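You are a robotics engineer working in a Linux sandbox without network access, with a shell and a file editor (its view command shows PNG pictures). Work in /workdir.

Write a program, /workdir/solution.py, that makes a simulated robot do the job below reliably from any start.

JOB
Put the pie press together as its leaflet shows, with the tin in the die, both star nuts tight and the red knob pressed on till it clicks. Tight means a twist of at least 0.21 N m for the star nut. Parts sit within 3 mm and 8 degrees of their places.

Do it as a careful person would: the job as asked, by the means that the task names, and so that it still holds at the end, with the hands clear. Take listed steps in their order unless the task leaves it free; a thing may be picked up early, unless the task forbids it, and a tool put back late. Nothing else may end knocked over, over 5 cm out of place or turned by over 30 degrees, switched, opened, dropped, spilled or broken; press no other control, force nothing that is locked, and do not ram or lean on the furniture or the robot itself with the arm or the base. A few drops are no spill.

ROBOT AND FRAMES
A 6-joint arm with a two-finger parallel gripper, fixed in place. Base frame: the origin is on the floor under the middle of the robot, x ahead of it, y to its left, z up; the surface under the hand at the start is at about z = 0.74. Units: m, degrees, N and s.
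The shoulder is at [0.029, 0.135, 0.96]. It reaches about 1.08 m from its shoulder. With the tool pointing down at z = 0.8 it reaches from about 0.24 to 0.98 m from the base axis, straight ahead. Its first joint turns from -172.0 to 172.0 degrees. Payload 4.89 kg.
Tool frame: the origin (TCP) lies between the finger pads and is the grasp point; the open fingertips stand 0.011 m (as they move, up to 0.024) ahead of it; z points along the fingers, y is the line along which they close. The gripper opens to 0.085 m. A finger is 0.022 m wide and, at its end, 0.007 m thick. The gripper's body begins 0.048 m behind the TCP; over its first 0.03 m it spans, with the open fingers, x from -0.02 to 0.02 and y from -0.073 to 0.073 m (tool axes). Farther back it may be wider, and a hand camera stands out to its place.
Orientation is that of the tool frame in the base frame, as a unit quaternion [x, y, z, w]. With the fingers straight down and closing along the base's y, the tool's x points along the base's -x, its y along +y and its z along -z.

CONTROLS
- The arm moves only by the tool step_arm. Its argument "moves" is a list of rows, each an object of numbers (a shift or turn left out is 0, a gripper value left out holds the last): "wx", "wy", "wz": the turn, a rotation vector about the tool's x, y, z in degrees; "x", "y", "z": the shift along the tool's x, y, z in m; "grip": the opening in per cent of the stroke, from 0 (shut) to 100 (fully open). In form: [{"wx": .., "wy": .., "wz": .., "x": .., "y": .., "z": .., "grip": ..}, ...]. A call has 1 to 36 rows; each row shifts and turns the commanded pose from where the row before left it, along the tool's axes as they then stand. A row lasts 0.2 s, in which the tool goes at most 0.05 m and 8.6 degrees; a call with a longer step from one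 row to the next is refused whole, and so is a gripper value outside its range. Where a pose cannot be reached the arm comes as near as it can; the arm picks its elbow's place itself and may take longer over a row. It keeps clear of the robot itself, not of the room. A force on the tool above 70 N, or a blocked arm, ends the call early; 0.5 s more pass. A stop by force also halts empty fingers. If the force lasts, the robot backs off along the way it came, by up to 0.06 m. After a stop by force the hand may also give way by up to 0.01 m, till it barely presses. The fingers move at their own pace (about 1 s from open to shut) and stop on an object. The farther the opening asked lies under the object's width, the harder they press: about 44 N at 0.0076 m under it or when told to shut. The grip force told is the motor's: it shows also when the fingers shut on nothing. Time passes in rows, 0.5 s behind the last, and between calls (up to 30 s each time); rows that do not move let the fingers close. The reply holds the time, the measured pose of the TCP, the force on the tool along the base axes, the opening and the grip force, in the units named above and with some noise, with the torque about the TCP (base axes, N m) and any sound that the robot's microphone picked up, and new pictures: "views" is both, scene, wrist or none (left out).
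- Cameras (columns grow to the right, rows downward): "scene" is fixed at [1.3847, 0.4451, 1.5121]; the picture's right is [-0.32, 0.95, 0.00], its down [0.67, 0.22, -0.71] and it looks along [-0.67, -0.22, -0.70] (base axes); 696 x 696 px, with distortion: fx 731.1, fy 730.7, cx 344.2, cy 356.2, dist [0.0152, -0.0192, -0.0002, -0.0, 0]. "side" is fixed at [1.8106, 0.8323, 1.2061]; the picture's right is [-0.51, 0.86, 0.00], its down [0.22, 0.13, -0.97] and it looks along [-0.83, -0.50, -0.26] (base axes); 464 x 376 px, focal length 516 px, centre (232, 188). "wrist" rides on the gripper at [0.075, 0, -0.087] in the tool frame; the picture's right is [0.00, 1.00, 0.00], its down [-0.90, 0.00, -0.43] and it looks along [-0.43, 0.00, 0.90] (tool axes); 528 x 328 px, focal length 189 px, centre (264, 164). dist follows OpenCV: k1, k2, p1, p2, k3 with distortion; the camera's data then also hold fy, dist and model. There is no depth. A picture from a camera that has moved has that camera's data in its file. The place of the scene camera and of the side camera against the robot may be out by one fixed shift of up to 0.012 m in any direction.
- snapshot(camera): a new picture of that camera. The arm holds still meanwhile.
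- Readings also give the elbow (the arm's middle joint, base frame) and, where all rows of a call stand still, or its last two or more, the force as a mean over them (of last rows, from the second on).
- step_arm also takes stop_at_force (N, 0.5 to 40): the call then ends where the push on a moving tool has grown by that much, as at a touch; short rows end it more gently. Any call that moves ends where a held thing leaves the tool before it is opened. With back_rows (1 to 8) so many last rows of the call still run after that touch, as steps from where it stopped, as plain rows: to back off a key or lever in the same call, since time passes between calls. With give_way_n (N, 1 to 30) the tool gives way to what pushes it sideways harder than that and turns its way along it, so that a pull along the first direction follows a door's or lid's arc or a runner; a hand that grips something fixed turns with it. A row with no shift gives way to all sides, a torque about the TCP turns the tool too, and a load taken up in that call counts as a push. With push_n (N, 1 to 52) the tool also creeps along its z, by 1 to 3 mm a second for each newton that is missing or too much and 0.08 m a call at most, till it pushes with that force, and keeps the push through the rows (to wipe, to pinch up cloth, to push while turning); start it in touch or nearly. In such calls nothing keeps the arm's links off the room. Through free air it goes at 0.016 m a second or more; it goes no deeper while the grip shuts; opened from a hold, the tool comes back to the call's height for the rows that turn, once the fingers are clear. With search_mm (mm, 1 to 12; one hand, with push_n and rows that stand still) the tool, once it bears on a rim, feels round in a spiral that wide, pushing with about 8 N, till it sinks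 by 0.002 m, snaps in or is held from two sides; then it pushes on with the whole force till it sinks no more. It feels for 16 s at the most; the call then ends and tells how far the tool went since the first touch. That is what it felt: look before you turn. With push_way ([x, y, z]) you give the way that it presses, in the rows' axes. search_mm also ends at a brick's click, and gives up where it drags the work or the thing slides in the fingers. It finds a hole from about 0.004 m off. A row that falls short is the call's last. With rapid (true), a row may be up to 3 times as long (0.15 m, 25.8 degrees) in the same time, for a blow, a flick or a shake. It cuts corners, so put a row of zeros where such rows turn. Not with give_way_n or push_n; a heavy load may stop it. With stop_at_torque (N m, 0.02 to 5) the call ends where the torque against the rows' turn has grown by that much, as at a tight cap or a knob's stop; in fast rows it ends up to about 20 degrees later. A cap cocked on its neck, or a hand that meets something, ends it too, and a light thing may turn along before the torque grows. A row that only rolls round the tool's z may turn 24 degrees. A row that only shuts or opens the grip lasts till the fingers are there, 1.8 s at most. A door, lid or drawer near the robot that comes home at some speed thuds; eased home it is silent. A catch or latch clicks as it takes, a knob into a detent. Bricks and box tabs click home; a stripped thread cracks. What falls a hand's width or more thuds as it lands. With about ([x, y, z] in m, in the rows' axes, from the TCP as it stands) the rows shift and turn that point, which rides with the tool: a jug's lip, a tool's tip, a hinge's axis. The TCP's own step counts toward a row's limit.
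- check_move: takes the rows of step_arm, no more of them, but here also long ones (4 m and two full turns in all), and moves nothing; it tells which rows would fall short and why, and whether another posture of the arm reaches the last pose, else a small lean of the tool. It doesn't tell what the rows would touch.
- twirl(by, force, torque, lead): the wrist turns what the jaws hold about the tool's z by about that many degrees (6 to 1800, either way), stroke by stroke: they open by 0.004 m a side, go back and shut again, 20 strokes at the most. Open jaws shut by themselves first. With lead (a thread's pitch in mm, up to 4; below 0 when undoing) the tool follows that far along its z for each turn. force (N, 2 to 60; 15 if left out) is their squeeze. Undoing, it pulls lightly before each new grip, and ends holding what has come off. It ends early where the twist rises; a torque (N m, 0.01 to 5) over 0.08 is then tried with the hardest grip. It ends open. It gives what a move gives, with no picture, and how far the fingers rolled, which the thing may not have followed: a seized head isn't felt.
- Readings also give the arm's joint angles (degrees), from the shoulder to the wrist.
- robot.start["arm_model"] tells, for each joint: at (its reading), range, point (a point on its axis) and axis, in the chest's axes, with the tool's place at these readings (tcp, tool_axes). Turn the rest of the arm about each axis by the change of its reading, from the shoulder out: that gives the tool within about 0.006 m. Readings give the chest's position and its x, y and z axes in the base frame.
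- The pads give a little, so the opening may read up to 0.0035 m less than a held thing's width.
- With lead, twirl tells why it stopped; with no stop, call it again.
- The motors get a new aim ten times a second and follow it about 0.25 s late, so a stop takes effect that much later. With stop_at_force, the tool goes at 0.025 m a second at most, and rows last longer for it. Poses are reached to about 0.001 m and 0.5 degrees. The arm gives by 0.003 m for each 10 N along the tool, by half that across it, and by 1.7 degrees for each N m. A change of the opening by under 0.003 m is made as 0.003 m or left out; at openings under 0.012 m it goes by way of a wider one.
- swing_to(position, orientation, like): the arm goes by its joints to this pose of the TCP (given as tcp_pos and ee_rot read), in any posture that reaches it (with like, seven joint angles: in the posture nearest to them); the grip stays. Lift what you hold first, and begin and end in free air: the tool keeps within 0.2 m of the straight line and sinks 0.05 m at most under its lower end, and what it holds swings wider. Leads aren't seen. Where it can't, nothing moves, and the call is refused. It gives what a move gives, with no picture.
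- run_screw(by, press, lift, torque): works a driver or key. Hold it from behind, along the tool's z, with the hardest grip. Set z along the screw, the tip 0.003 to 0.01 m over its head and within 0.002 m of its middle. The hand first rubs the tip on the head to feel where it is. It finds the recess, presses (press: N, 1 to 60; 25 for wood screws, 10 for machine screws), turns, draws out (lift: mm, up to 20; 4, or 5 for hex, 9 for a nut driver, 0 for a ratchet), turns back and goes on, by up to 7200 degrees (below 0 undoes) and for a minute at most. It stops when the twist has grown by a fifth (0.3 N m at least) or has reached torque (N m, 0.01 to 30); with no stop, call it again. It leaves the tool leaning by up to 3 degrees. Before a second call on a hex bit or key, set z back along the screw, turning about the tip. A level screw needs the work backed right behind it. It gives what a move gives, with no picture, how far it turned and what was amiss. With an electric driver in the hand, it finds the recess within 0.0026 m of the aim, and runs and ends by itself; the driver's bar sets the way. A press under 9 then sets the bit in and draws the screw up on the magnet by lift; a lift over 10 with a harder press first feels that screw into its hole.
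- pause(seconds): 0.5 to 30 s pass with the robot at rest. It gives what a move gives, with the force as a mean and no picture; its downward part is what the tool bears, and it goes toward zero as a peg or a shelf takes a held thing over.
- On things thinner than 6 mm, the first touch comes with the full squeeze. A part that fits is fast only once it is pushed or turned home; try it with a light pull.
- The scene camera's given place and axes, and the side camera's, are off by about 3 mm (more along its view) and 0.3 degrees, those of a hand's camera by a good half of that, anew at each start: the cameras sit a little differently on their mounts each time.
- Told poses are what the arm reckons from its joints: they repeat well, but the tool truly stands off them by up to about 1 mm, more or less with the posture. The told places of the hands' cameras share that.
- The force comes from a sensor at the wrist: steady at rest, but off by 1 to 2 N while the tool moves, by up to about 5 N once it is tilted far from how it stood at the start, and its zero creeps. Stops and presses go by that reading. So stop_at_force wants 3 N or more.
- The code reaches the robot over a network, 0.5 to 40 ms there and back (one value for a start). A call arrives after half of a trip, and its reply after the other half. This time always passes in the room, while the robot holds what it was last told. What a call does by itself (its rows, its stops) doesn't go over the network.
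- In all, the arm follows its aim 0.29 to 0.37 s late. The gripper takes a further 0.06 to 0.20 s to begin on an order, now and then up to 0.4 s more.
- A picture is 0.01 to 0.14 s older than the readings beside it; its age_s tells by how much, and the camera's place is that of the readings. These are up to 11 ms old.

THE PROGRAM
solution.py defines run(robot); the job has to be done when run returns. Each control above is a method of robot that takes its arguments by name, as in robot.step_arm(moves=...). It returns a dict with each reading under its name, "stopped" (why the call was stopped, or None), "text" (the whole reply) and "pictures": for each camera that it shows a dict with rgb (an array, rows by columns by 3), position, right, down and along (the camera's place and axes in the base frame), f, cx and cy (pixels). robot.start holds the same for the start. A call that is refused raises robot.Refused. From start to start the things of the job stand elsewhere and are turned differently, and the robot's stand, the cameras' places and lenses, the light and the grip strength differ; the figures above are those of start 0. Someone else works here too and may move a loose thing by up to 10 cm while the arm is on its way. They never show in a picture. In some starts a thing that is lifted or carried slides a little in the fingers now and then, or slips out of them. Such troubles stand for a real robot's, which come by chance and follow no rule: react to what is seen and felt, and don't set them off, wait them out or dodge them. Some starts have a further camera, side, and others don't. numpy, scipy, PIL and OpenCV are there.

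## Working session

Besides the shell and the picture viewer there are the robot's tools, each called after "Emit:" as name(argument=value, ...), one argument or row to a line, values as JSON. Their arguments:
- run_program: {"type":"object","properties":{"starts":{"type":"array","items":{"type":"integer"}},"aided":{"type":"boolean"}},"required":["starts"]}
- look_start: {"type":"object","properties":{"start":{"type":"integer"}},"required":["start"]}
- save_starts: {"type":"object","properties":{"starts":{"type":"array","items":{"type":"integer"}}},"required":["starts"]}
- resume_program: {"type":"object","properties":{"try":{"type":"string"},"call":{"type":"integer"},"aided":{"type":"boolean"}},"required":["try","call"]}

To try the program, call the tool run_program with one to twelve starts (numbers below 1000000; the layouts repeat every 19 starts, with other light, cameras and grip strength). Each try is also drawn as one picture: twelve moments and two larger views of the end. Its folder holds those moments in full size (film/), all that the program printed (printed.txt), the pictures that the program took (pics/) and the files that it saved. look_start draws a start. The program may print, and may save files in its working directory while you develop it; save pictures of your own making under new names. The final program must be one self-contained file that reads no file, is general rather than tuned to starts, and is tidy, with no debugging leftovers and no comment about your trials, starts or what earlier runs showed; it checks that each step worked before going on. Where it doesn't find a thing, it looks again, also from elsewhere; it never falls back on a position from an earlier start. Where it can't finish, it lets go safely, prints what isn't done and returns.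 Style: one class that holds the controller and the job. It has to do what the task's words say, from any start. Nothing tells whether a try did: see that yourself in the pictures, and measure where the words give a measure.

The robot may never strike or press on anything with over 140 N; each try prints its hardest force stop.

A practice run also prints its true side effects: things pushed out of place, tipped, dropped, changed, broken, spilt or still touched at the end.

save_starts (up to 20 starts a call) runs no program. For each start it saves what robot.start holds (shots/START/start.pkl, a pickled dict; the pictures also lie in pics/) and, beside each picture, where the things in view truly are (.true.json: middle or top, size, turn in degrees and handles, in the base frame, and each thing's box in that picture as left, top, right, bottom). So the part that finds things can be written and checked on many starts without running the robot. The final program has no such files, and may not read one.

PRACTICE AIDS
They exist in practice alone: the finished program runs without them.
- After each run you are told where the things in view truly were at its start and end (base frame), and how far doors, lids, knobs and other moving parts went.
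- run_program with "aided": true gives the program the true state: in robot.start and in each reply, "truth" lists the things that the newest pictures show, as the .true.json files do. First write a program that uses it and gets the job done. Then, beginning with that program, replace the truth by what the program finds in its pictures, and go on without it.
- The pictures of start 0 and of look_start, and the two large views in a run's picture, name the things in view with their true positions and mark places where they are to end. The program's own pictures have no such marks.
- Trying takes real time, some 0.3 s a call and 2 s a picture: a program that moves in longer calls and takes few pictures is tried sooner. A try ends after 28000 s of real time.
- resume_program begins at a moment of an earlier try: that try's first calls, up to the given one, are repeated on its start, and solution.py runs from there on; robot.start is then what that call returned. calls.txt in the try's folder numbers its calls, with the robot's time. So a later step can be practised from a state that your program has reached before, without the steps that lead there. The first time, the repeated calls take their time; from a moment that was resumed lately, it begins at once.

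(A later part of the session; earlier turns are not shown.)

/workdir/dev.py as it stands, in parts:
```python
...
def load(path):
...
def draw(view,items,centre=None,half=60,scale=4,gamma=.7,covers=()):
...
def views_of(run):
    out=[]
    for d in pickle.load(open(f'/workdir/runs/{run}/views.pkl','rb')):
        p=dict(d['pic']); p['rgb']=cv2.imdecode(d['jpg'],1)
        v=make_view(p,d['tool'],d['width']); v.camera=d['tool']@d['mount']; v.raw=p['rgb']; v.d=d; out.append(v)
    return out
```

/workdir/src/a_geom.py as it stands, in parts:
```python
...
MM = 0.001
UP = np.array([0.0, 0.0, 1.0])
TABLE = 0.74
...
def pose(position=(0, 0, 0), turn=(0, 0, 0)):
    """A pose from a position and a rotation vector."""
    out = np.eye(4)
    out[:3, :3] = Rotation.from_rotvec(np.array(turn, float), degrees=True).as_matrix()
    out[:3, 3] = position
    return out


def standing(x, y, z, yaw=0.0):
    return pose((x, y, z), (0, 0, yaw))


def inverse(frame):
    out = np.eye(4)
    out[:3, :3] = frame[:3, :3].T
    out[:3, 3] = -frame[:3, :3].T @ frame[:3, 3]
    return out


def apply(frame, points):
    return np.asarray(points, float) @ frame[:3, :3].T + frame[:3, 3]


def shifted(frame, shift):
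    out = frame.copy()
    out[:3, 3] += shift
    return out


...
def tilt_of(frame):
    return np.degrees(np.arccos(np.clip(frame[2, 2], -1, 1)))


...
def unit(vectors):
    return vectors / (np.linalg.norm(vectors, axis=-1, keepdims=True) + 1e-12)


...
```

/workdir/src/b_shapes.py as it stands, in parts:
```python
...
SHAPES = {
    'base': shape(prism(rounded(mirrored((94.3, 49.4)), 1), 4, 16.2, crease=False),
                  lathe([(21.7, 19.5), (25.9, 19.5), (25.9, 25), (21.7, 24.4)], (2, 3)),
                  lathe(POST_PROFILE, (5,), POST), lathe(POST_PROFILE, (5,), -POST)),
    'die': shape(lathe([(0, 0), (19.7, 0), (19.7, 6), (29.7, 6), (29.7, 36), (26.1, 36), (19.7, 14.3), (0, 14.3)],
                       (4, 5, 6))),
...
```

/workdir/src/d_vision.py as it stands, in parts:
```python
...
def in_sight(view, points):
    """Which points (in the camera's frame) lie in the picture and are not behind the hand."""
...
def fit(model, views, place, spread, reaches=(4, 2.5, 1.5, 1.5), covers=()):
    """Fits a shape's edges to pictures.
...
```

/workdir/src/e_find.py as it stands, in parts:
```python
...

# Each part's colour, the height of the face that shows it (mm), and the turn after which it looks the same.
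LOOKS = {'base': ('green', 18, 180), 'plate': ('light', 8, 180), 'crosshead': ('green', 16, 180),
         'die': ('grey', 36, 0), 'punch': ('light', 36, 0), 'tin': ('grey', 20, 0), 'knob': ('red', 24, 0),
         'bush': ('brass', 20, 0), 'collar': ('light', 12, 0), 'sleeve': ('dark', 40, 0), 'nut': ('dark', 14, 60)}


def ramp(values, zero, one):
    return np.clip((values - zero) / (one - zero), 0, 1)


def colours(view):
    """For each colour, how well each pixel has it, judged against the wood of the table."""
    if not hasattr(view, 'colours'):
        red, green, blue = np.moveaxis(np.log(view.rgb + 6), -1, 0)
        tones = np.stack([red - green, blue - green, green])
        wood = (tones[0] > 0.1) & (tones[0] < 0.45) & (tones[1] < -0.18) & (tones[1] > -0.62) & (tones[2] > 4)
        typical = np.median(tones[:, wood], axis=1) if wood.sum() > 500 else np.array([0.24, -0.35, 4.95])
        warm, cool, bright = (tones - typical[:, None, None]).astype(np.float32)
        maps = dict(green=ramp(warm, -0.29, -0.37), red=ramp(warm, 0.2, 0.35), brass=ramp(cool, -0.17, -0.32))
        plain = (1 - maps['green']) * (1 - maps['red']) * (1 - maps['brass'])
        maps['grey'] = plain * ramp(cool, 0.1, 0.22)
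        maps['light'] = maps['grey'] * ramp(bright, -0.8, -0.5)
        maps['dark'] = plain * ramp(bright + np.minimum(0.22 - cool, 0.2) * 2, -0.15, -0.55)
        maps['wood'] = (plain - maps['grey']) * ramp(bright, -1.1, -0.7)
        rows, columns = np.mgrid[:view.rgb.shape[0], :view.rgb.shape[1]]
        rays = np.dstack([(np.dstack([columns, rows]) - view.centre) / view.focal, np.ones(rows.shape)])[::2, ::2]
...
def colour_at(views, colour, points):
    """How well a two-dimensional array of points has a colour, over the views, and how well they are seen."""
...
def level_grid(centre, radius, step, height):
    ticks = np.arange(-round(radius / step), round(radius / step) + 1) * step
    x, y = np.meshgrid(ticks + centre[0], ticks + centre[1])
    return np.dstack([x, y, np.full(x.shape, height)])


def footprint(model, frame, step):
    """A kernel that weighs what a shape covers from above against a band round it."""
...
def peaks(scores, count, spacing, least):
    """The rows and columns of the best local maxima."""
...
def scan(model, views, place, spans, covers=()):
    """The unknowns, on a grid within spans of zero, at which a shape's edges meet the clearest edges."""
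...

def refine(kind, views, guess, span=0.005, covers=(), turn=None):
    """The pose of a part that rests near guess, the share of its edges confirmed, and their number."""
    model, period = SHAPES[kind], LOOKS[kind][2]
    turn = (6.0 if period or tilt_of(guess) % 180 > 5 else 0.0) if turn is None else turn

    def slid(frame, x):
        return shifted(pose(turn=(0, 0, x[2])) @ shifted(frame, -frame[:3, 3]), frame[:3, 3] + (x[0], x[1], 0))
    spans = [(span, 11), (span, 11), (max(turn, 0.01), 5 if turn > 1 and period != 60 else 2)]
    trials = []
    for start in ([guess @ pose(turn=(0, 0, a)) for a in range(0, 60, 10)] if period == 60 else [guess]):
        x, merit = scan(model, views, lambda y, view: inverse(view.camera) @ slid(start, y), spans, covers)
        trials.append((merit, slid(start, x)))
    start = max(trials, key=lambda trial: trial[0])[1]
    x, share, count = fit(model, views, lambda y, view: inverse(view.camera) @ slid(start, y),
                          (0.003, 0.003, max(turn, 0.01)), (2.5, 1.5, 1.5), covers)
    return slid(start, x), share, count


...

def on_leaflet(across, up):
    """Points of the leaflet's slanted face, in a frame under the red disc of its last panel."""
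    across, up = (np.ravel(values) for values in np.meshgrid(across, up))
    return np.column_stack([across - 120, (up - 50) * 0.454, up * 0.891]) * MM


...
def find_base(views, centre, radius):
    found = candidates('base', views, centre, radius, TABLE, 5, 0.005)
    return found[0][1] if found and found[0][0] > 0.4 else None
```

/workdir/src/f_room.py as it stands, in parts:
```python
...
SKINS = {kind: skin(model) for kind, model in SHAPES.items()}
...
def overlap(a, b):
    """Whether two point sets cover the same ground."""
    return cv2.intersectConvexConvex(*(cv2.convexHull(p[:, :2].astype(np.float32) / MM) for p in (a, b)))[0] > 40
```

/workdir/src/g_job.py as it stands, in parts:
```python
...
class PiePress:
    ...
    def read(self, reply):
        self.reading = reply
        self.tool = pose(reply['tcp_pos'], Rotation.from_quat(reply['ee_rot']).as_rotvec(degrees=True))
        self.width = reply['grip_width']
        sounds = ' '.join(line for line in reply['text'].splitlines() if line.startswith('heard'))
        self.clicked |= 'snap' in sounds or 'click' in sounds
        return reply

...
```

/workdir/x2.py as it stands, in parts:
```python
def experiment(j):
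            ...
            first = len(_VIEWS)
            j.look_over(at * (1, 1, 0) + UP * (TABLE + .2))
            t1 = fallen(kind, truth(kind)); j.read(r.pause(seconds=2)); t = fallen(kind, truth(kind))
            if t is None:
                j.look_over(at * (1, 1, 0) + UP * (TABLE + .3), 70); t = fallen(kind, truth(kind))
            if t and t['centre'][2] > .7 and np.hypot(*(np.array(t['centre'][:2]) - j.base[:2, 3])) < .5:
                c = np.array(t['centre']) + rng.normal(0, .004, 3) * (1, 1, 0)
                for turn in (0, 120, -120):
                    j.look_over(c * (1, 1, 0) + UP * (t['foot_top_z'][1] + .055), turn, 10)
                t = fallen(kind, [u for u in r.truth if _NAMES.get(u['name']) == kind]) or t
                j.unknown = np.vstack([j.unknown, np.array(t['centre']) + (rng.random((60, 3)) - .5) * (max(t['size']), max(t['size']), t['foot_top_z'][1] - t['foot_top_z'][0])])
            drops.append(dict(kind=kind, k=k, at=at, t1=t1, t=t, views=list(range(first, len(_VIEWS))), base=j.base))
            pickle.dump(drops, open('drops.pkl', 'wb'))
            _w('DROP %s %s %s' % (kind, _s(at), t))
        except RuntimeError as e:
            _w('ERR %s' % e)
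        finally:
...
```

Emit:
run_program(
  starts=[4,6,12,16,18,0,3,9],
  aided=true,
)

```text
start 4: the program ran to its end; ended at 588 s after 295 calls; force stops 0; side effects: press nut on the floor; press bush was dropped, not set down; press plate was dropped, not set down; press punch was dropped, not set down; press crosshead was dropped, not set down; picture: runs/014_start4/film.png
truly, at the start (base frame, m): pie press base middle [0.607, 0.157, 0.81], turned -171.0 degrees; bottom die middle [0.782, 0.173, 0.758], turned -31.0 degrees; party pie tin middle [0.871, -0.011, 0.751], turned 43.0 degrees; crimping plate middle [0.758, 0.323, 0.756], turned -180.0 degrees; top punch middle [0.435, 0.078, 0.802], turned 61.0 degrees; crosshead middle [0.466, 0.341, 0.748], turned -178.0 degrees; guide bush middle [0.441, 0.257, 0.751], turned -31.0 degrees; stop collar middle [0.514, 0.277, 0.746], turned -86.0 degrees; spacer sleeve middle [0.792, -0.018, 0.761], turned -17.0 degrees; spacer sleeve middle [0.701, 0.012, 0.761], turned -85.0 degrees; star nut middle [0.598, 0.293, 0.748], turned 42.0 degrees; star nut middle [0.593, 0.035, 0.748], turned 69.0 degrees; palm knob middle [0.52, 0.013, 0.757], turned -179.0 degrees; plate rest middle [0.758, 0.323, 0.746], turned -180.0 degrees
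truly, at the end (base frame, m): 
truly, parts that move: white pastry box lid flap turns from 90 (shut) to 0 (open) degrees: 0 at the start, 0 to 0 on the way, 0 at the end; white pastry box lid turns from 90 (shut) to 0 (open) degrees: 0 at the start, 0 to 0 on the way, 0 at the end; white pastry box left lid wing turns from 90 (shut) to 0 (open) degrees: 0 at the start, 0 to 0 on the way, 0 at the end

start 6: the program ran to its end; ended at 581 s after 295 calls; force stops 0; side effects: press punch was dropped, not set down; press crosshead was dropped, not set down; press plate was dropped, not set down; press die was dropped, not set down; picture: runs/014_start6/film.png
truly, at the start (base frame, m): pie press base middle [0.683, 0.186, 0.81], turned -175.0 degrees; bottom die middle [0.867, 0.218, 0.758], turned -177.0 degrees; party pie tin middle [0.846, 0.056, 0.751], turned 66.0 degrees; crimping plate middle [0.795, 0.33, 0.756], turned -165.0 degrees; top punch middle [0.464, 0.187, 0.802], turned -25.0 degrees; crosshead middle [0.511, 0.33, 0.748], turned 174.0 degrees; guide bush middle [0.539, 0.215, 0.751], turned 148.0 degrees; stop collar middle [0.56, 0.393, 0.746], turned 75.0 degrees; spacer sleeve middle [0.882, 0.157, 0.761], turned -5.0 degrees; spacer sleeve middle [0.588, 0.08, 0.761], turned -83.0 degrees; star nut middle [0.448, 0.094, 0.748], turned -124.0 degrees; star nut middle [0.742, 0.036, 0.748], turned 134.0 degrees; palm knob middle [0.971, 0.039, 0.757], turned -159.0 degrees; plate rest middle [0.795, 0.33, 0.746], turned -165.0 degrees; pie press leaflet middle [0.666, -0.12, 0.873], turned -178.0 degrees
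truly, at the end (base frame, m): 
truly, parts that move: white pastry box lid flap turns from 90 (shut) to 0 (open) degrees: 0 at the start, 0 to 0 on the way, 0 at the end; white pastry box lid turns from 90 (shut) to 0 (open) degrees: 0 at the start, 0 to 0 on the way, 0 at the end; white pastry box left lid wing turns from 90 (shut) to 0 (open) degrees: 0 at the start, 0 to 0 on the way, 0 at the end; white pastry box right lid wing turns from 90 (shut) to 0 (open) degrees: 0 at the start, 0 to 0 on the way, 0 at the end

start 12: the program ran to its end; ended at 569 s after 280 calls; force stops 0; side effects: press bush on the floor; press nut on the floor; press crosshead was dropped, not set down; press bush was dropped, not set down; press punch was dropped, not set down; press plate was dropped, not set down; picture: runs/014_start12/film.png
truly, at the start (base frame, m): pie press base middle [0.64, -0.173, 0.81], turned -135.0 degrees; bottom die middle [0.73, -0.002, 0.758], turned -70.0 degrees; party pie tin middle [0.883, -0.092, 0.751], turned 63.0 degrees; crimping plate middle [0.651, 0.069, 0.756], turned -124.0 degrees; top punch middle [0.652, -0.327, 0.802], turned -71.0 degrees; crosshead middle [0.435, -0.135, 0.748], turned -147.0 degrees; guide bush middle [0.533, -0.288, 0.751], turned -80.0 degrees; stop collar middle [0.692, -0.254, 0.746], turned 104.0 degrees; spacer sleeve middle [0.782, -0.202, 0.761], turned -137.0 degrees; spacer sleeve middle [0.837, -0.13, 0.761], turned 47.0 degrees; star nut middle [0.47, -0.256, 0.748], turned -17.0 degrees; star nut middle [0.52, -0.154, 0.748], turned 1.0 degrees; palm knob middle [0.776, -0.092, 0.757], turned 14.0 degrees; plate rest middle [0.651, 0.069, 0.746], turned -124.0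 degrees; white pastry box lid flap middle [0.832, 0.104, 0.741], turned to 0.0 degrees (shut 90.0, open 0.0); white pastry box right lid wing middle [0.831, 0.24, 0.741], turned to 0.0 degrees (shut 90.0, open 0.0)
truly, at the end (base frame, m): 
truly, parts that move: white pastry box lid flap turns from 90 (shut) to 0 (open) degrees: 0 at the start, 0 to 0 on the way, 0 at the end; white pastry box right lid wing turns from 90 (shut) to 0 (open) degrees: 0 at the start, 0 to 0 on the way, 0 at the end; white pastry box lid turns from 90 (shut) to 0 (open) degrees: 0 at the start, 0 to 0 on the way, 0 at the end; white pastry box left lid wing turns from 90 (shut) to 0 (open) degrees: 0 at the start, 0 to 0 on the way, 0 at the end

start 16: the program ran to its end; ended at 542 s after 271 calls; force stops 0; side effects: press punch was dropped, not set down; press bush was dropped, not set down; press crosshead was dropped, not set down; picture: runs/014_start16/film.png
truly, at the start (base frame, m): pie press base middle [0.616, 0.123, 0.81], turned -92.0 degrees; bottom die middle [0.842, 0.155, 0.758], turned -103.0 degrees; party pie tin middle [0.764, -0.012, 0.751], turned -18.0 degrees; crimping plate middle [0.723, 0.308, 0.756], turned -178.0 degrees; top punch middle [0.584, -0.04, 0.802], turned -65.0 degrees; crosshead middle [0.524, 0.286, 0.748], turned 166.0 degrees; guide bush middle [0.73, 0.187, 0.751], turned 24.0 degrees; stop collar middle [0.469, 0.084, 0.746], turned 38.0 degrees; spacer sleeve middle [0.95, -0.051, 0.761], turned 101.0 degrees; spacer sleeve middle [0.756, 0.131, 0.761], turned -93.0 degrees; star nut middle [0.504, 0.186, 0.748], turned -25.0 degrees; star nut middle [0.442, -0.021, 0.748], turned 30.0 degrees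; palm knob middle [0.807, 0.081, 0.757], turned 90.0 degrees; pie press leaflet middle [0.684, -0.193, 0.873], turned 176.0 degrees
truly, at the end (base frame, m): pie press base middle [0.616, 0.123, 0.81], turned -92.0 degrees; bottom die middle [0.616, 0.124, 0.777], turned -150.0 degrees; party pie tin middle [0.616, 0.123, 0.784], turned 41.0 degrees; crimping plate middle [0.617, 0.123, 0.799], turned -92.0 degrees; top punch middle [0.591, -0.004, 0.802], turned -75.0 degrees; crosshead middle [0.539, 0.286, 0.756], turned -163.0 degrees; guide bush middle [0.728, 0.187, 0.751], turned 41.0 degrees; stop collar middle [0.592, 0.116, 0.809], turned 68.0 degrees; spacer sleeve middle [0.847, -0.083, 0.751], turned 1.0 degrees; spacer sleeve middle [0.702, 0.175, 0.751], turned 36.0 degrees; star nut middle [0.505, 0.18, 0.748], turned -28.0 degrees; star nut middle [0.416, -0.117, 0.756], turned -16.0 degrees; palm knob middle [0.818, 0.323, 0.758], turned 66.0 degrees; plate rest middle [0.723, 0.308, 0.746], turned -178.0 degrees; white pastry box lid flap middle [1.012, 0.185, 0.741], turned to 0.0 degrees (shut 90.0, open 0.0); white pastry box right lid wing middle [1.107, 0.282, 0.741], turned to 0.0 degrees (shut 90.0, open 0.0)
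truly, parts that move: white pastry box lid flap turns from 90 (shut) to 0 (open) degrees: 0 at the start, 0 to 0 on the way, 0 at the end; white pastry box lid turns from 90 (shut) to 0 (open) degrees: 0 at the start, 0 to 0 on the way, 0 at the end; white pastry box right lid wing turns from 90 (shut) to 0 (open) degrees: 0 at the start, 0 to 0 on the way, 0 at the end; white pastry box left lid wing turns from 90 (shut) to 0 (open) degrees: 0 at the start, 0 to 0 on the way, 0 at the end

start 18: the program ran to its end; ended at 555 s after 273 calls; force stops 0; side effects: none; picture: runs/014_start18/film.png
truly, at the start (base frame, m): pie press base middle [0.611, 0.106, 0.81], turned 179.0 degrees; bottom die middle [0.871, 0.157, 0.758], turned 82.0 degrees; party pie tin middle [0.947, -0.051, 0.751], turned -5.0 degrees; crimping plate middle [0.806, 0.298, 0.756], turned 166.0 degrees; top punch middle [0.794, 0.082, 0.802], turned 74.0 degrees; crosshead middle [0.506, 0.29, 0.748], turned 180.0 degrees; guide bush middle [0.525, 0.341, 0.751], turned 161.0 degrees; stop collar middle [0.559, 0.205, 0.746], turned 99.0 degrees; spacer sleeve middle [0.792, -0.009, 0.761], turned 88.0 degrees; spacer sleeve middle [0.745, 0.171, 0.761], turned 50.0 degrees; star nut middle [0.498, 0.227, 0.748], turned 70.0 degrees; star nut middle [0.437, 0.097, 0.748], turned -65.0 degrees; palm knob middle [0.475, 0.009, 0.757], turned 36.0 degrees; pie press leaflet middle [0.638, -0.166, 0.873], turned -179.0 degrees
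truly, at the end (base frame, m): pie press base middle [0.611, 0.106, 0.81], turned 179.0 degrees; bottom die middle [0.612, 0.106, 0.777], turned 36.0 degrees; party pie tin middle [0.612, 0.106, 0.784], turned 71.0 degrees; crimping plate middle [0.612, 0.107, 0.799], turned 179.0 degrees; top punch middle [0.612, 0.107, 0.837], turned 70.0 degrees; crosshead middle [0.506, 0.283, 0.748], turned -169.0 degrees; guide bush middle [0.595, 0.267, 0.751], turned 162.0 degrees; stop collar middle [0.559, 0.248, 0.746], turned 131.0 degrees; spacer sleeve middle [0.792, -0.008, 0.761], turned 111.0 degrees; spacer sleeve middle [0.803, 0.182, 0.751], turned -29.0 degrees; star nut middle [0.57, 0.291, 0.764], turned -18.0 degrees; star nut middle [0.448, 0.093, 0.748], turned -25.0 degrees; palm knob middle [0.524, -0.053, 0.76], turned 84.0 degrees; pie press leaflet middle [0.638, -0.166, 0.873], turned -179.0 degrees
truly, parts that move: white pastry box lid flap turns from 90 (shut) to 0 (open) degrees: 0 at the start, 0 to 0 on the way, 0 at the end; white pastry box left lid wing turns from 90 (shut) to 0 (open) degrees: 0 at the start, 0 to 0 on the way, 0 at the end; white pastry box lid turns from 90 (shut) to 0 (open) degrees: 0 at the start, 0 to 0 on the way, 0 at the end; white pastry box right lid wing turns from 90 (shut) to 0 (open) degrees: 0 at the start, 0 to 0 on the way, 0 at the end

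start 0: the program ran to its end; ended at 521 s after 254 calls; force stops 0; side effects: none; picture: runs/014_start0/film.png
truly, at the start (base frame, m): pie press base middle [0.721, 0.183, 0.81], turned 180.0 degrees; bottom die middle [0.892, 0.14, 0.758], turned 63.0 degrees; party pie tin middle [1.021, 0.079, 0.751], turned -23.0 degrees; crimping plate middle [0.933, 0.305, 0.756], turned 169.0 degrees; top punch middle [0.651, 0.037, 0.802], turned -112.0 degrees; crosshead middle [0.646, 0.37, 0.748], turned -177.0 degrees; guide bush middle [0.508, 0.004, 0.751], turned 119.0 degrees; stop collar middle [0.581, 0.269, 0.746], turned -45.0 degrees; spacer sleeve middle [0.93, 0.057, 0.761], turned 63.0 degrees; spacer sleeve middle [0.959, 0.219, 0.761], turned -143.0 degrees; star nut middle [0.797, 0.293, 0.748], turned 10.0 degrees; star nut middle [0.514, 0.214, 0.748], turned 7.0 degrees; palm knob middle [0.787, 0.029, 0.757], turned -135.0 degrees
truly, at the end (base frame, m): pie press base middle [0.721, 0.183, 0.81], turned 180.0 degrees; bottom die middle [0.72, 0.183, 0.777], turned 97.0 degrees; party pie tin middle [0.72, 0.183, 0.784], turned -53.0 degrees; crimping plate middle [0.721, 0.183, 0.799], turned 180.0 degrees; top punch middle [0.721, 0.183, 0.837], turned -98.0 degrees; crosshead middle [0.689, 0.366, 0.748], turned -165.0 degrees; guide bush middle [0.65, 0.119, 0.752], turned -17.0 degrees; stop collar middle [0.695, 0.204, 0.813], turned -89.0 degrees; spacer sleeve middle [0.792, 0.183, 0.824], turned 65.0 degrees; spacer sleeve middle [0.649, 0.183, 0.824], turned -142.0 degrees; star nut middle [0.595, 0.303, 0.748], turned 48.0 degrees; star nut middle [0.915, 0.358, 0.748], turned 98.0 degrees; palm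 knob middle [0.561, 0.023, 0.757], turned 176.0 degrees; pie press leaflet middle [0.773, -0.127, 0.873], turned 179.0 degrees
truly, parts that move: white pastry box lid flap turns from 90 (shut) to 0 (open) degrees: 0 at the start, 0 to 0 on the way, 0 at the end; white pastry box lid turns from 90 (shut) to 0 (open) degrees: 0 at the start, 0 to 0 on the way, 0 at the end; white pastry box left lid wing turns from 90 (shut) to 0 (open) degrees: 0 at the start, 0 to 0 on the way, 0 at the end; white pastry box right lid wing turns from 90 (shut) to 0 (open) degrees: 0 at the start, 0 to 0 on the way, 0 at the end

start 3: the program ran to its end; ended at 584 s after 264 calls; force stops 0; side effects: none; picture: runs/014_start3/film.png
truly, at the start (base frame, m): pie press base middle [0.696, 0.067, 0.81], turned -13.0 degrees; bottom die middle [0.906, 0.098, 0.758], turned 95.0 degrees; party pie tin middle [0.944, 0.184, 0.751], turned -45.0 degrees; crimping plate middle [0.807, 0.338, 0.756], turned -168.0 degrees; top punch middle [0.457, -0.065, 0.802], turned -74.0 degrees; crosshead middle [0.576, 0.314, 0.748], turned -169.0 degrees; guide bush middle [0.449, 0.369, 0.751], turned -10.0 degrees; stop collar middle [0.454, 0.259, 0.746], turned 115.0 degrees; spacer sleeve middle [0.859, 0.209, 0.761], turned 140.0 degrees; spacer sleeve middle [0.978, 0.059, 0.761], turned -62.0 degrees; star nut middle [0.525, 0.094, 0.748], turned 64.0 degrees; star nut middle [0.648, 0.21, 0.748], turned -133.0 degrees; palm knob middle [0.537, 0.183, 0.757], turned -163.0 degrees; plate rest middle [0.807, 0.338, 0.746], turned -168.0 degrees
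truly, at the end (base frame, m): pie press base middle [0.696, 0.067, 0.81], turned -13.0 degrees; bottom die middle [0.696, 0.067, 0.777], turned 127.0 degrees; party pie tin middle [0.695, 0.067, 0.784], turned -59.0 degrees; crimping plate middle [0.695, 0.067, 0.799], turned 167.0 degrees; top punch middle [0.696, 0.066, 0.837], turned -57.0 degrees; crosshead middle [0.577, 0.309, 0.748], turned -168.0 degrees; guide bush middle [0.737, 0.346, 0.753], turned 84.0 degrees; stop collar middle [0.401, 0.281, 0.746], turned 66.0 degrees; spacer sleeve middle [0.626, 0.083, 0.824], turned 144.0 degrees; spacer sleeve middle [0.766, 0.051, 0.824], turned -75.0 degrees; star nut middle [0.731, 0.055, 0.811], turned 12.0 degrees; star nut middle [0.644, 0.226, 0.748], turned -143.0 degrees; palm knob middle [0.421, 0.145, 0.758], turned 110.0 degrees; pie press leaflet middle [0.739, -0.141, 0.873], turned 178.0 degrees
truly, parts that move: white pastry box lid flap turns from 90 (shut) to 0 (open) degrees: 0 at the start, 0 to 0 on the way, 0 at the end; white pastry box left lid wing turns from 90 (shut) to 0 (open) degrees: 0 at the start, 0 to 0 on the way, 0 at the end; white pastry box lid turns from 90 (shut) to 0 (open) degrees: 0 at the start, 0 to 0 on the way, 0 at the end; white pastry box right lid wing turns from 90 (shut) to 0 (open) degrees: 0 at the start, 0 to 0 on the way, 0 at the end

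start 9: the program ran to its end; ended at 615 s after 274 calls; force stops 0; side effects: press knob on the floor; picture: runs/014_start9/film.png
truly, at the start (base frame, m): pie press base middle [0.63, 0.075, 0.81], turned -180.0 degrees; bottom die middle [0.797, 0.017, 0.758], turned 149.0 degrees; party pie tin middle [0.904, -0.012, 0.751], turned 155.0 degrees; crimping plate middle [0.768, 0.244, 0.756], turned 176.0 degrees; top punch middle [0.484, 0.15, 0.802], turned -177.0 degrees; crosshead middle [0.509, 0.245, 0.748], turned 179.0 degrees; guide bush middle [0.563, 0.295, 0.751], turned 179.0 degrees; stop collar middle [0.523, -0.03, 0.746], turned -112.0 degrees; spacer sleeve middle [0.783, 0.096, 0.761], turned 57.0 degrees; spacer sleeve middle [0.905, 0.072, 0.761], turned 37.0 degrees; star nut middle [0.457, -0.034, 0.748], turned -103.0 degrees; star nut middle [0.387, -0.094, 0.748], turned -95.0 degrees; palm knob middle [0.566, 0.172, 0.757], turned 129.0 degrees; pie press leaflet middle [0.609, -0.233, 0.873], turned 178.0 degrees
truly, at the end (base frame, m): pie press base middle [0.63, 0.075, 0.81], turned -180.0 degrees; bottom die middle [0.63, 0.075, 0.777], turned -166.0 degrees; party pie tin middle [0.629, 0.075, 0.784], turned 154.0 degrees; crimping plate middle [0.63, 0.075, 0.799], turned -180.0 degrees; top punch middle [0.629, 0.075, 0.837], turned -177.0 degrees; crosshead middle [0.63, 0.076, 0.854], turned 180.0 degrees; guide bush middle [0.612, 0.248, 0.751], turned -56.0 degrees; stop collar middle [0.561, -0.001, 0.746], turned -107.0 degrees; spacer sleeve middle [0.558, 0.075, 0.824], turned 72.0 degrees; spacer sleeve middle [0.702, 0.075, 0.824], turned 36.0 degrees; star nut middle [0.517, 0.055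, 0.756], turned 89.0 degrees; star nut middle [0.533, -0.085, 0.748], turned -103.0 degrees; palm knob middle [-0.239, 0.276, 0.02], turned -168.0 degrees; plate rest middle [0.768, 0.244, 0.746], turned 176.0 degrees; pie press leaflet middle [0.609, -0.233, 0.873], turned 178.0 degrees; white pastry box lid flap middle [0.962, 0.135, 0.741], turned to 0.0 degrees (shut 90.0, open 0.0)
truly, parts that move: white pastry box lid flap turns from 90 (shut) to 0 (open) degrees: 0 at the start, 0 to 0 on the way, 0 at the end; white pastry box lid turns from 90 (shut) to 0 (open) degrees: 0 at the start, 0 to 0 on the way, 0 at the end; white pastry box left lid wing turns from 90 (shut) to 0 (open) degrees: 0 at the start, 0 to 0 on the way, 0 at the end; white pastry box right lid wing turns from 90 (shut) to 0 (open) degrees: 0 at the start, 0 to 0 on the way, 0 at the end
```

```bash
cd /workdir; cat > t13.py <<'E'
from dev import *
rows=[]
for f in sorted(glob.glob('runs/014_*/drops.pkl')):
    for n,d in enumerate(pickle.load(open(f,'rb'))):
        t,t1=d['t'],d['t1']
        s='%s.%d k%d h%d'%(f.split('/')[1][9:],n,d['k'],(d['at'][2]-.74)*1000)
        if t: s+=' tilt%d z%d d%d'%(t['tilt'],round((t['foot_top_z'][0]-.74)*1000),np.hypot(*(d['at'][:2]-t['centre'][:2]))*1000)+(' roll%d'%(np.linalg.norm(np.subtract(t['centre'],t1['centre']))*1000) if t1 and np.linalg.norm(np.subtract(t['centre'],t1['centre']))>.0015 else '')
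        else: s+=' unseen'
        rows.append((d['kind'],s))
for k in LOOKS: print(k,' | '.join(s for kk,s in rows if kk==k))
E
python3 t13.py
```

```text
base 
plate 12.0 k2 h180 tilt0 z0 d9 | 4.2 k0 h179 tilt0 z12 d194 | 6.2 k0 h180 tilt0 z12 d30
crosshead 0.0 k6 h205 tilt0 z0 d119 | 12.4 k2 h204 tilt0 z179 d1 | 16.3 k3 h204 tilt90 z0 d37 | 18.2 k4 h226 tilt0 z0 d26 | 3.0 k6 h179 tilt0 z0 d6 | 4.6 k0 h205 tilt0 z0 d34 | 6.6 k0 h181 tilt0 z0 d1
die 4.0 k0 h139 tilt0 z100 d0 | 6.0 k0 h200 tilt180 z0 d47
punch 12.1 k2 h182 tilt90 z-1 d105 | 16.0 k3 h260 tilt0 z0 d3 | 4.3 k0 h260 tilt0 z0 d32 | 6.3 k0 h261 tilt0 z0 d31
tin 4.1 k0 h191 tilt0 z0 d244 | 6.1 k0 h120 tilt0 z0 d56
knob 0.5 k6 h167 tilt180 z0 d226 | 12.8 k2 h216 tilt0 z0 d126 | 16.8 k3 h169 tilt62 z-13 d242 | 18.7 k4 h217 tilt90 z-6 d152 | 3.5 k6 h215 tilt65 z-8 d254 | 4.10 k0 h144 tilt0 z0 d1 | 6.11 k0 h214 tilt0 z0 d5 | 9.4 k7 h215 tilt90 z-745 d863 roll24
bush 0.1 k6 h214 tilt63 z-11 d61 | 12.5 k2 h215 tilt0 z0 d79 | 16.4 k3 h168 tilt0 z0 d1 | 18.3 k4 h214 tilt0 z0 d74 | 3.1 k6 h216 tilt61 z-6 d261 | 4.7 k0 h215 tilt0 z0 d33 | 6.7 k0 h145 tilt0 z0 d0 | 9.0 k7 h215 tilt180 z0 d76
collar 0.4 k6 h203 tilt20 z61 d6 | 16.7 k3 h205 tilt0 z63 d1 | 18.6 k4 h204 tilt0 z0 d115 | 3.4 k6 h204 tilt90 z-5 d108 | 4.9 k0 h204 tilt0 z0 d114 | 6.10 k0 h204 tilt0 z0 d176 | 9.3 k7 h203 tilt0 z0 d17
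sleeve 12.2 k2 h186 tilt90 z-4 d83 | 12.3 k2 h206 tilt90 z-2 d87 | 16.1 k3 h206 tilt90 z-4 d29 | 16.2 k3 h205 tilt90 z-5 d109 | 18.0 k4 h206 tilt90 z-4 d84 | 18.1 k4 h202 tilt0 z0 d1 | 4.4 k0 h146 tilt0 z0 d2 | 4.5 k0 h206 tilt0 z0 d270 | 6.4 k0 h180 tilt0 z0 d1 | 6.5 k0 h207 tilt0 z0 d0
nut 0.2 k6 h209 tilt0 z0 d306 | 0.3 k6 h209 tilt0 z0 d127 | 12.6 k2 h128 tilt0 z0 d0 | 12.7 k2 h189 tilt0 z0 d117 | 16.5 k3 h149 tilt90 z-6 d98 | 16.6 k3 h113 tilt0 z0 d5 | 18.4 k4 h208 tilt180 z16 d126 | 18.5 k4 h189 tilt0 z0 d58 | 3.2 k6 h169 tilt0 z0 d0 | 3.3 k6 h209 tilt0 z63 d26 | 4.8 k0 h188 tilt0 z0 d125 | 6.8 k0 h190 tilt0 z0 d291 | 6.9 k0 h138 tilt0 z0 d0 | 9.1 k7 h209 tilt0 z0 d68 | 9.2 k7 h189 tilt90 z-5 d20
```

```bash
cd /workdir
cp -r src src_ctx2 && python3 - <<'E'
import re
s=open('src/e_find.py').read()
old=s[s.index('# Each part\'s colour'):s.index('def ramp(')]
new='''# Each part's colour, the height of the face that shows it (mm), and the turn after which it looks the same.
LOOKS = {'base': ('green', 18, 180), 'plate': ('light', 8, 180), 'crosshead': ('green', 16, 180),
         'die': ('grey', 36, 0), 'punch': ('light', 36, 0), 'tin': ('grey', 20, 0), 'knob': ('red', 24, 0),
         'bush': ('brass', 20, 0), 'collar': ('light', 12, 0), 'sleeve': ('dark', 40, 0), 'nut': ('dark', 14, 60)}
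# The tilts at which a part can come to rest. Some are the same either way up.
LIES = {'plate': (0,), 'crosshead': (0, 90), 'die': (0, 90, 180), 'punch': (0, 90, 101), 'tin': (0, 75, 180),
        'knob': (0, 64, 90, 180), 'bush': (0, 63, 90, 180), 'collar': (0, 90), 'sleeve': (0, 90), 'nut': (0, 90, 180)}


def is_long(kind):
    return LOOKS[kind][2] == 180


def lying(kind, turn):
    """The pose of a part that is turned so and lies on the level plane, with its middle over the origin."""
    frame = pose(turn=turn)
    corners = apply(frame, SHAPES[kind].edges[:, :3])
    return shifted(frame, -apply(frame, UP * SHAPES[kind].height / 2) * (1, 1, 0) - UP * corners[:, 2].min())


def middle(kind, frame):
    return apply(frame, UP * SHAPES[kind].height / 2)


'''
s=s.replace(old,new)
old=s[s.index('def refine('):s.index('def on_leaflet(')]
new='''def moved(kind, frame, shift, turn):
    """A part's pose after a shift and a turn about its middle."""
    centre = middle(kind, frame)
    return pose(centre + shift, turn) @ shifted(frame, -centre)


def refine(kind, views, guesses, span=0.005, covers=()):
    """The pose of a part that rests near one of the guesses, the share of its edges confirmed, and their number."""
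    model, period = SHAPES[kind], LOOKS[kind][2]
    turn = 7.0 if is_long(kind) or 5 < tilt_of(guesses[0]) < 175 else 5.0 if period else 0.01
    spans = [(span, 11), (span, 11), (turn, 5 if turn > 5 else 2)]

    def placer(start):
        return lambda x, view: inverse(view.camera) @ moved(kind, start, (x[0], x[1], 0), (0, 0, x[2]))

    def best_of(starts):
        trials = [(*scan(model, views, placer(start), spans, covers), start) for start in starts]
        x, _, start = max(trials, key=lambda trial: trial[1])
        return moved(kind, start, (x[0], x[1], 0), (0, 0, x[2]))
    start = best_of(guesses)
    if period == 60:
        start = best_of([start @ pose(turn=(0, 0, angle)) for angle in range(0, 60, 10)])
    x, share, count = fit(model, views, placer(start), (0.003, 0.003, turn), (2.5, 1.5, 1.5), covers)
    return moved(kind, start, (x[0], x[1], 0), (0, 0, x[2])), share, count


def fit_freely(kind, views, guess, covers=()):
    """Like refine, for a part that may lie at any height and slant."""
    x, share, count = fit(SHAPES[kind], views, lambda y, view: inverse(view.camera) @ moved(kind, guess, y[:3], y[3:]),
                          [0.006] * 3 + [10] * 3, (8, 6, 4, 3, 2, 1.5, 1.5), covers)
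    return moved(kind, guess, x[:3], x[3:]), share, count


def candidates(kind, views, centre, radius, level, tilt=0, count=5, step=0.0025, covers=()):
    """Where a part may lie at this tilt on a level within radius of centre: (merit, pose), the best first."""
    colour, height, _ = LOOKS[kind]
    lie = lying(kind, (tilt, 0, 0) if is_long(kind) else (0, tilt, 0))
    outline = apply(lie, SHAPES[kind].edges[:, :3])
    height = 0.7 * outline[:, 2].max() if tilt else height * MM
    grid = level_grid(centre, radius + np.abs(outline[:, :2]).max() + 0.015, step, level + height)
    image = colour_at(views, colour, grid)[0]
    yaws = np.arange(0, 180, 6) if is_long(kind) else np.arange(0, 360, 15) if tilt % 180 else np.zeros(1)
    scores = np.array([cv2.filter2D(image, -1, footprint(SHAPES[kind], pose(turn=(0, 0, yaw)) @ lie, step))
                       for yaw in yaws])
    best = scores.max(axis=0) * (np.linalg.norm(grid[..., :2] - centre[:2], axis=-1) < radius)
    found = []
    for row, column in peaks(best, count, 0.03 / step, 0.2):
        likely = yaws[scores[:, row, column] >= best[row, column] * (1 if is_long(kind) else 0.75)]
        guesses = [standing(*grid[row, column, :2], level, yaw) @ lie for yaw in likely]
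        near = sorted((view for view in views if in_sight(view, apply(inverse(view.camera), grid[row, column]))),
                      key=lambda view: np.linalg.norm(view.camera[:3, 3] - grid[row, column]) / view.focal[0])[:3]
        frame, share, edges = refine(kind, near, guesses, 0.006, covers)
        if edges > 20:
            foot = apply(frame, SHAPES[kind].edges[outline[:, 2] < 0.007, :3])
            around = foot + 0.012 * unit((foot - middle(kind, frame)) * (1, 1, 0))
            on_wood = ramp(colour_at(near, 'wood', around[None])[0].mean(), 0.1, 0.35)
            found.append((share * min(best[row, column] / 0.45, 1) * (0.6 + 0.4 * on_wood), frame))
    return sorted(found, key=lambda item: -item[0])


'''
s=s.replace(old,new).replace("candidates('base', views, centre, radius, TABLE, 5, 0.005)","candidates('base', views, centre, radius, TABLE, step=0.005)")
open('src/e_find.py','w').write(s)
E
cat > t14.py <<'E'
from dev import *
import sys,time
def samples(runs):
    for run in runs:
        V=views_of(run)
        for n,d in enumerate(pickle.load(open(f'runs/{run}/drops.pkl','rb'))):
            if d['t'] and len(d['views'])>=4: yield run[9:]+'.%d'%n,d,[V[i] for i in d['views']]
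if __name__=='__main__':
  for name,d,W in samples(['014_start'+a for a in sys.argv[1:]]):
    k,t=d['kind'],d['t']; c=np.array(t['centre']); t0=time.time()
    close=W[-3:]; lev=d['base'][2,3]; cov=[(SHAPES[a],f) for a,f in close[0].d['things'] if np.linalg.norm(f[:2,3]-c[:2])<.15]
    R=[]
    for tilt in LIES[k]:
        f=candidates(k,close,c,.03,lev,tilt,1,covers=cov)
        if f: R.append((f[0][0],tilt,f[0][1]))
    R.sort(key=lambda r:-r[0]); s=''
    if R:
        P,sh,_=fit_freely(k,close,R[0][2],cov)
        s='e%.1f free %.2f t%.0f e%.1f'%(np.linalg.norm(middle(k,R[0][2])-c)*1000,sh,tilt_of(P),np.linalg.norm(middle(k,P)-c)*1000)
    print(name,k,'T%d z%d'%(t['tilt'],(t['foot_top_z'][0]-.74)*1000),'OK' if R and abs(R[0][1]-t['tilt'])<6 else 'XX',' '.join('%d:%.2f'%(r[1],r[0]) for r in R),s,'%.0fs'%(time.time()-t0),flush=True)
E
(OMP_NUM_THREADS=1 python3 t14.py 0 12 16 3 > /tmp/o1 2>&1 &  OMP_NUM_THREADS=1 python3 t14.py 18 4 6 9 > /tmp/o2 2>&1; wait); cat /tmp/o1 /tmp/o2 | sort -k2,2
```

```text
0.1 bush T63 z-11 OK 63:0.63 0:0.28 180:0.25 90:0.24 e0.8 free 0.68 t63 e0.8 2s
12.5 bush T0 z0 XX   0s
16.4 bush T0 z0 OK 0:0.78 63:0.32 180:0.32 90:0.28 e0.3 free 0.78 t1 e0.3 2s
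18.3 bush T0 z0 OK 0:0.79 63:0.31 90:0.31 180:0.29 e0.6 free 0.79 t1 e0.5 2s
3.1 bush T61 z-6 OK 63:0.66 0:0.31 90:0.30 180:0.27 e0.6 free 0.67 t62 e0.6 2s
4.7 bush T0 z0 XX   0s
6.7 bush T0 z0 XX   0s
9.0 bush T180 z0 OK 180:0.74 0:0.40 63:0.29 90:0.26 e0.6 free 0.76 t178 e0.9 2s
0.4 collar T20 z61 XX   0s
16.7 collar T0 z63 XX 90:0.29 e61.6 free 0.47 t91 e62.7 0s
18.6 collar T0 z0 OK 0:0.82 90:0.28 e0.5 free 0.81 t1 e0.5 1s
3.4 collar T90 z-5 OK 90:0.70 0:0.26 e0.9 free 0.71 t90 e0.6 1s
4.9 collar T0 z0 XX 90:0.11 e32.6 free 0.24 t85 e33.0 1s
6.10 collar T0 z0 XX 90:0.11 e28.7 free 0.35 t104 e33.0 0s
9.3 collar T0 z0 OK 0:0.80 90:0.30 e0.7 free 0.83 t2 e1.2 1s
0.0 crosshead T0 z0 OK 0:0.80 90:0.26 e0.7 free 0.81 t0 e0.6 1s
12.4 crosshead T0 z179 XX 90:0.31 0:0.27 e172.3 free 0.50 t88 e182.5 1s
16.3 crosshead T90 z0 OK 90:0.88 0:0.20 e0.6 free 0.88 t90 e0.6 0s
18.2 crosshead T0 z0 OK 0:0.82 90:0.20 e0.7 free 0.83 t0 e0.6 1s
3.0 crosshead T0 z0 OK 0:0.81 90:0.19 e0.8 free 0.82 t0 e0.7 1s
4.6 crosshead T0 z0 OK 0:0.81 90:0.24 e30.2 free 0.83 t0 e30.1 1s
6.6 crosshead T0 z0 OK 0:0.82 90:0.24 e3.5 free 0.82 t0 e3.4 1s
4.0 die T0 z99 XX   0s
6.0 die T180 z0 OK 180:0.55 0:0.24 90:0.22 e1.1 free 0.62 t179 e1.5 1s
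0.5 knob T180 z0 OK 180:0.80 0:0.40 64:0.40 90:0.33 e0.9 free 0.80 t180 e0.9 2s
12.8 knob T0 z0 XX   0s
16.8 knob T62 z-13 OK 64:0.83 0:0.40 90:0.40 180:0.29 e0.6 free 0.84 t62 e0.7 1s
18.7 knob T90 z-6 OK 90:0.73 0:0.45 64:0.39 180:0.30 e0.8 free 0.76 t91 e0.6 2s
3.5 knob T65 z-8 OK 64:0.81 90:0.45 180:0.34 0:0.32 e1.0 free 0.81 t64 e1.0 1s
4.10 knob T0 z0 XX 90:0.12 64:0.11 e37.4 free 0.30 t81 e38.8 1s
6.11 knob T0 z0 XX   0s
0.2 nut T0 z0 OK 0:0.78 180:0.27 90:0.27 e0.7 free 0.78 t1 e0.7 1s
0.3 nut T0 z0 OK 0:0.78 180:0.29 90:0.27 e0.7 free 0.78 t0 e0.7 1s
12.6 nut T0 z0 OK 0:0.78 180:0.33 90:0.28 e4.2 free 0.80 t1 e4.2 2s
12.7 nut T0 z0 XX   0s
16.5 nut T90 z-6 OK 90:0.74 0:0.33 180:0.32 e0.9 free 0.76 t89 e0.8 1s
16.6 nut T0 z0 OK 0:0.77 90:0.28 180:0.24 e0.7 free 0.79 t1 e0.7 2s
18.4 nut T180 z16 XX 0:0.27 90:0.21 180:0.20 e17.4 free 0.33 t2 e17.8 1s
18.5 nut T0 z0 OK 0:0.79 180:0.29 90:0.26 e0.6 free 0.81 t1 e0.6 1s
3.2 nut T0 z0 OK 0:0.79 90:0.28 180:0.27 e0.8 free 0.80 t1 e0.9 1s
3.3 nut T0 z63 OK 0:0.10 e66.1 free 0.40 t2 e65.5 0s
4.8 nut T0 z0 XX   0s
6.8 nut T0 z0 XX   0s
6.9 nut T0 z0 XX   0s
9.1 nut T0 z0 OK 0:0.81 180:0.32 90:0.27 e1.1 free 0.81 t0 e1.2 1s
9.2 nut T90 z-5 OK 90:0.58 0:0.34 180:0.26 e1.1 free 0.57 t90 e1.1 2s
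12.0 plate T0 z0 OK 0:0.74 e0.9 free 0.74 t0 e1.0 1s
4.2 plate T0 z12 XX   0s
6.2 plate T0 z12 OK 0:0.32 e37.7 free 0.73 t10 e34.3 0s
12.1 punch T90 z-1 OK 90:0.52 101:0.28 0:0.12 e0.9 free 0.58 t90 e1.0 1s
16.0 punch T0 z0 OK 0:0.78 90:0.22 101:0.19 e0.7 free 0.78 t0 e0.8 1s
4.3 punch T0 z0 OK 0:0.23 101:0.15 90:0.15 e33.1 free 0.23 t1 e33.9 1s
6.3 punch T0 z0 OK 0:0.18 101:0.10 90:0.10 e28.6 free 0.22 t3 e27.5 1s
12.2 sleeve T90 z-4 OK 90:0.83 0:0.12 e0.6 free 0.86 t89 e0.8 1s
12.3 sleeve T90 z-2 OK 90:0.68 0:0.10 e1.0 free 0.75 t90 e0.5 1s
16.1 sleeve T90 z-4 OK 90:0.81 0:0.13 e0.6 free 0.83 t90 e0.9 1s
16.2 sleeve T90 z-5 OK 90:0.82 0:0.10 e0.7 free 0.82 t91 e0.9 1s
18.0 sleeve T90 z-4 OK 90:0.90 0:0.07 e0.5 free 0.91 t90 e0.7 1s
18.1 sleeve T0 z0 OK 0:0.87 90:0.26 e0.6 free 0.87 t0 e0.6 1s
4.4 sleeve T0 z0 XX 90:0.28 0:0.09 e35.4 free 0.35 t89 e39.5 1s
4.5 sleeve T0 z0 XX   0s
6.4 sleeve T0 z0 XX   0s
6.5 sleeve T0 z0 XX   0s
4.1 tin T0 z0 XX   0s
6.1 tin T0 z0 OK 0:0.58 180:0.37 75:0.19 e1.6 free 0.64 t3 e2.4 1s
```

```bash
cd /workdir && cat > t15.py <<'E'
from t14 import *
bad={'12':4,'4':0,'6':1}
for name,d,W in samples(['014_start'+a for a in sys.argv[1:]]):
    a,n=name.split('.')
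    if int(n)>=bad.get(a,99): continue
    k,t=d['kind'],d['t']; c=np.array(t['centre']); t0=time.time()
    far=W[:-3]; lev=d['base'][2,3]; things=far[0].d['things']
    known=[apply(f,SKINS[a]) for a,f in things]
    R=[(m,tilt,f) for tilt in LIES[k] for m,f in candidates(k,far,d['base'][:3,3],.55,lev,tilt)]
    R=[r for r in R if not any(overlap(apply(r[2],SKINS[k]),p) for p in known)]
    R.sort(key=lambda r:-r[0])
    good=[r for r in R if np.linalg.norm((middle(k,r[2])-c)[:2])<.03]; wrong=[r for r in R if np.linalg.norm((middle(k,r[2])-c)[:2])>=.03]
    vis=in_sight(far[-1],apply(inverse(far[-1].camera),c))
    print(name,k,'T%d z%d'%(t['tilt'],(t['foot_top_z'][0]-.74)*1000),'vis' if vis else 'hid',' '.join('%d:%.2f'%(r[1],r[0]) for r in good[:2]),'| wrong',' '.join('%.2f'%r[0] for r in wrong[:2]),'%.0fs'%(time.time()-t0),flush=True)
E
(OMP_NUM_THREADS=1 python3 t15.py 0 12 16 3 > /tmp/o1 2>&1 &  OMP_NUM_THREADS=1 python3 t15.py 18 6 9 > /tmp/o2 2>&1; wait); cat /tmp/o1 /tmp/o2 | sort -k2,2
```

```text
0.1 bush T63 z-11 vis 63:0.72 0:0.38 | wrong 0.38 0.35 1s
16.4 bush T0 z0 vis 0:0.83 180:0.57 | wrong  1s
18.3 bush T0 z0 vis 0:0.88 180:0.57 | wrong 0.28 0.21 2s
3.1 bush T61 z-6 vis 90:0.48 63:0.44 | wrong 0.42 0.41 2s
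9.0 bush T180 z0 vis 90:0.46 180:0.45 | wrong  1s
0.4 collar T20 z61 vis  | wrong 0.40 0.29 1s
16.7 collar T0 z63 vis  | wrong 0.42 0.30 0s
18.6 collar T0 z0 vis 0:0.88 | wrong 0.28 0.27 0s
3.4 collar T90 z-5 vis 90:0.73 0:0.37 | wrong 0.43 0.33 1s
9.3 collar T0 z0 vis 0:0.82 | wrong 0.29 0.26 1s
0.0 crosshead T0 z0 vis 0:0.86 90:0.24 | wrong 0.44 0.41 1s
16.3 crosshead T90 z0 vis 90:0.75 0:0.38 | wrong 0.25 0.24 1s
18.2 crosshead T0 z0 vis 0:0.80 90:0.22 | wrong  1s
3.0 crosshead T0 z0 vis 0:0.71 90:0.27 | wrong 0.17 1s
6.0 die T180 z0 vis 180:0.66 0:0.36 | wrong 0.26 0.22 1s
0.5 knob T180 z0 hid  | wrong 0.25 0.23 1s
16.8 knob T62 z-13 vis 64:0.65 90:0.41 | wrong 0.17 0.16 2s
18.7 knob T90 z-6 vis 90:0.70 0:0.48 | wrong 0.26 0.25 1s
3.5 knob T65 z-8 hid  | wrong 0.28 0.26 1s
0.2 nut T0 z0 hid  | wrong 0.41 0.37 2s
0.3 nut T0 z0 vis 0:0.81 180:0.59 | wrong 0.55 0.53 2s
16.5 nut T90 z-6 vis 180:0.35 0:0.33 | wrong 0.36 0.27 1s
16.6 nut T0 z0 vis 0:0.74 90:0.55 | wrong 0.49 0.41 2s
18.4 nut T180 z16 vis 180:0.57 0:0.49 | wrong 0.62 0.45 2s
18.5 nut T0 z0 vis 0:0.77 180:0.47 | wrong 0.52 0.49 1s
3.2 nut T0 z0 vis 0:0.79 180:0.56 | wrong 0.23 0.23 1s
3.3 nut T0 z63 vis  | wrong 0.85 0.59 1s
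9.1 nut T0 z0 vis 0:0.80 180:0.64 | wrong 0.29 0.28 2s
9.2 nut T90 z-5 vis 90:0.48 0:0.41 | wrong 0.81 0.63 2s
12.0 plate T0 z0 vis 0:0.87 | wrong 0.20 0.16 0s
12.1 punch T90 z-1 vis  | wrong 0.37 0.29 1s
16.0 punch T0 z0 vis 0:0.79 | wrong 0.36 0.29 1s
12.2 sleeve T90 z-4 vis 90:0.88 0:0.38 | wrong 0.31 0.30 1s
12.3 sleeve T90 z-2 vis 90:0.80 0:0.27 | wrong 0.83 0.33 1s
16.1 sleeve T90 z-4 vis 90:0.81 0:0.33 | wrong 0.24 0.20 1s
16.2 sleeve T90 z-5 vis 90:0.84 0:0.27 | wrong 0.93 0.27 1s
18.0 sleeve T90 z-4 vis 90:0.95 0:0.35 | wrong 0.29 0.24 1s
18.1 sleeve T0 z0 vis 0:0.85 90:0.41 | wrong 0.98 0.46 1s
```

```bash
cd /workdir && cat > t16.py <<'E'
from t14 import *
S={n:(d,W) for n,d,W in samples(['014_start12','014_start6','014_start3'])}
ims=[]
for n in ('12.1','6.2','3.3'):
    d,W=S[n]; ims.append(np.hstack([draw(v,[],scale=1) for v in (W[0],W[-3],W[-1])]))
cv2.imwrite('v/a.png',np.vstack(ims))
E
python3 t16.py
```

```text
(no output)
```

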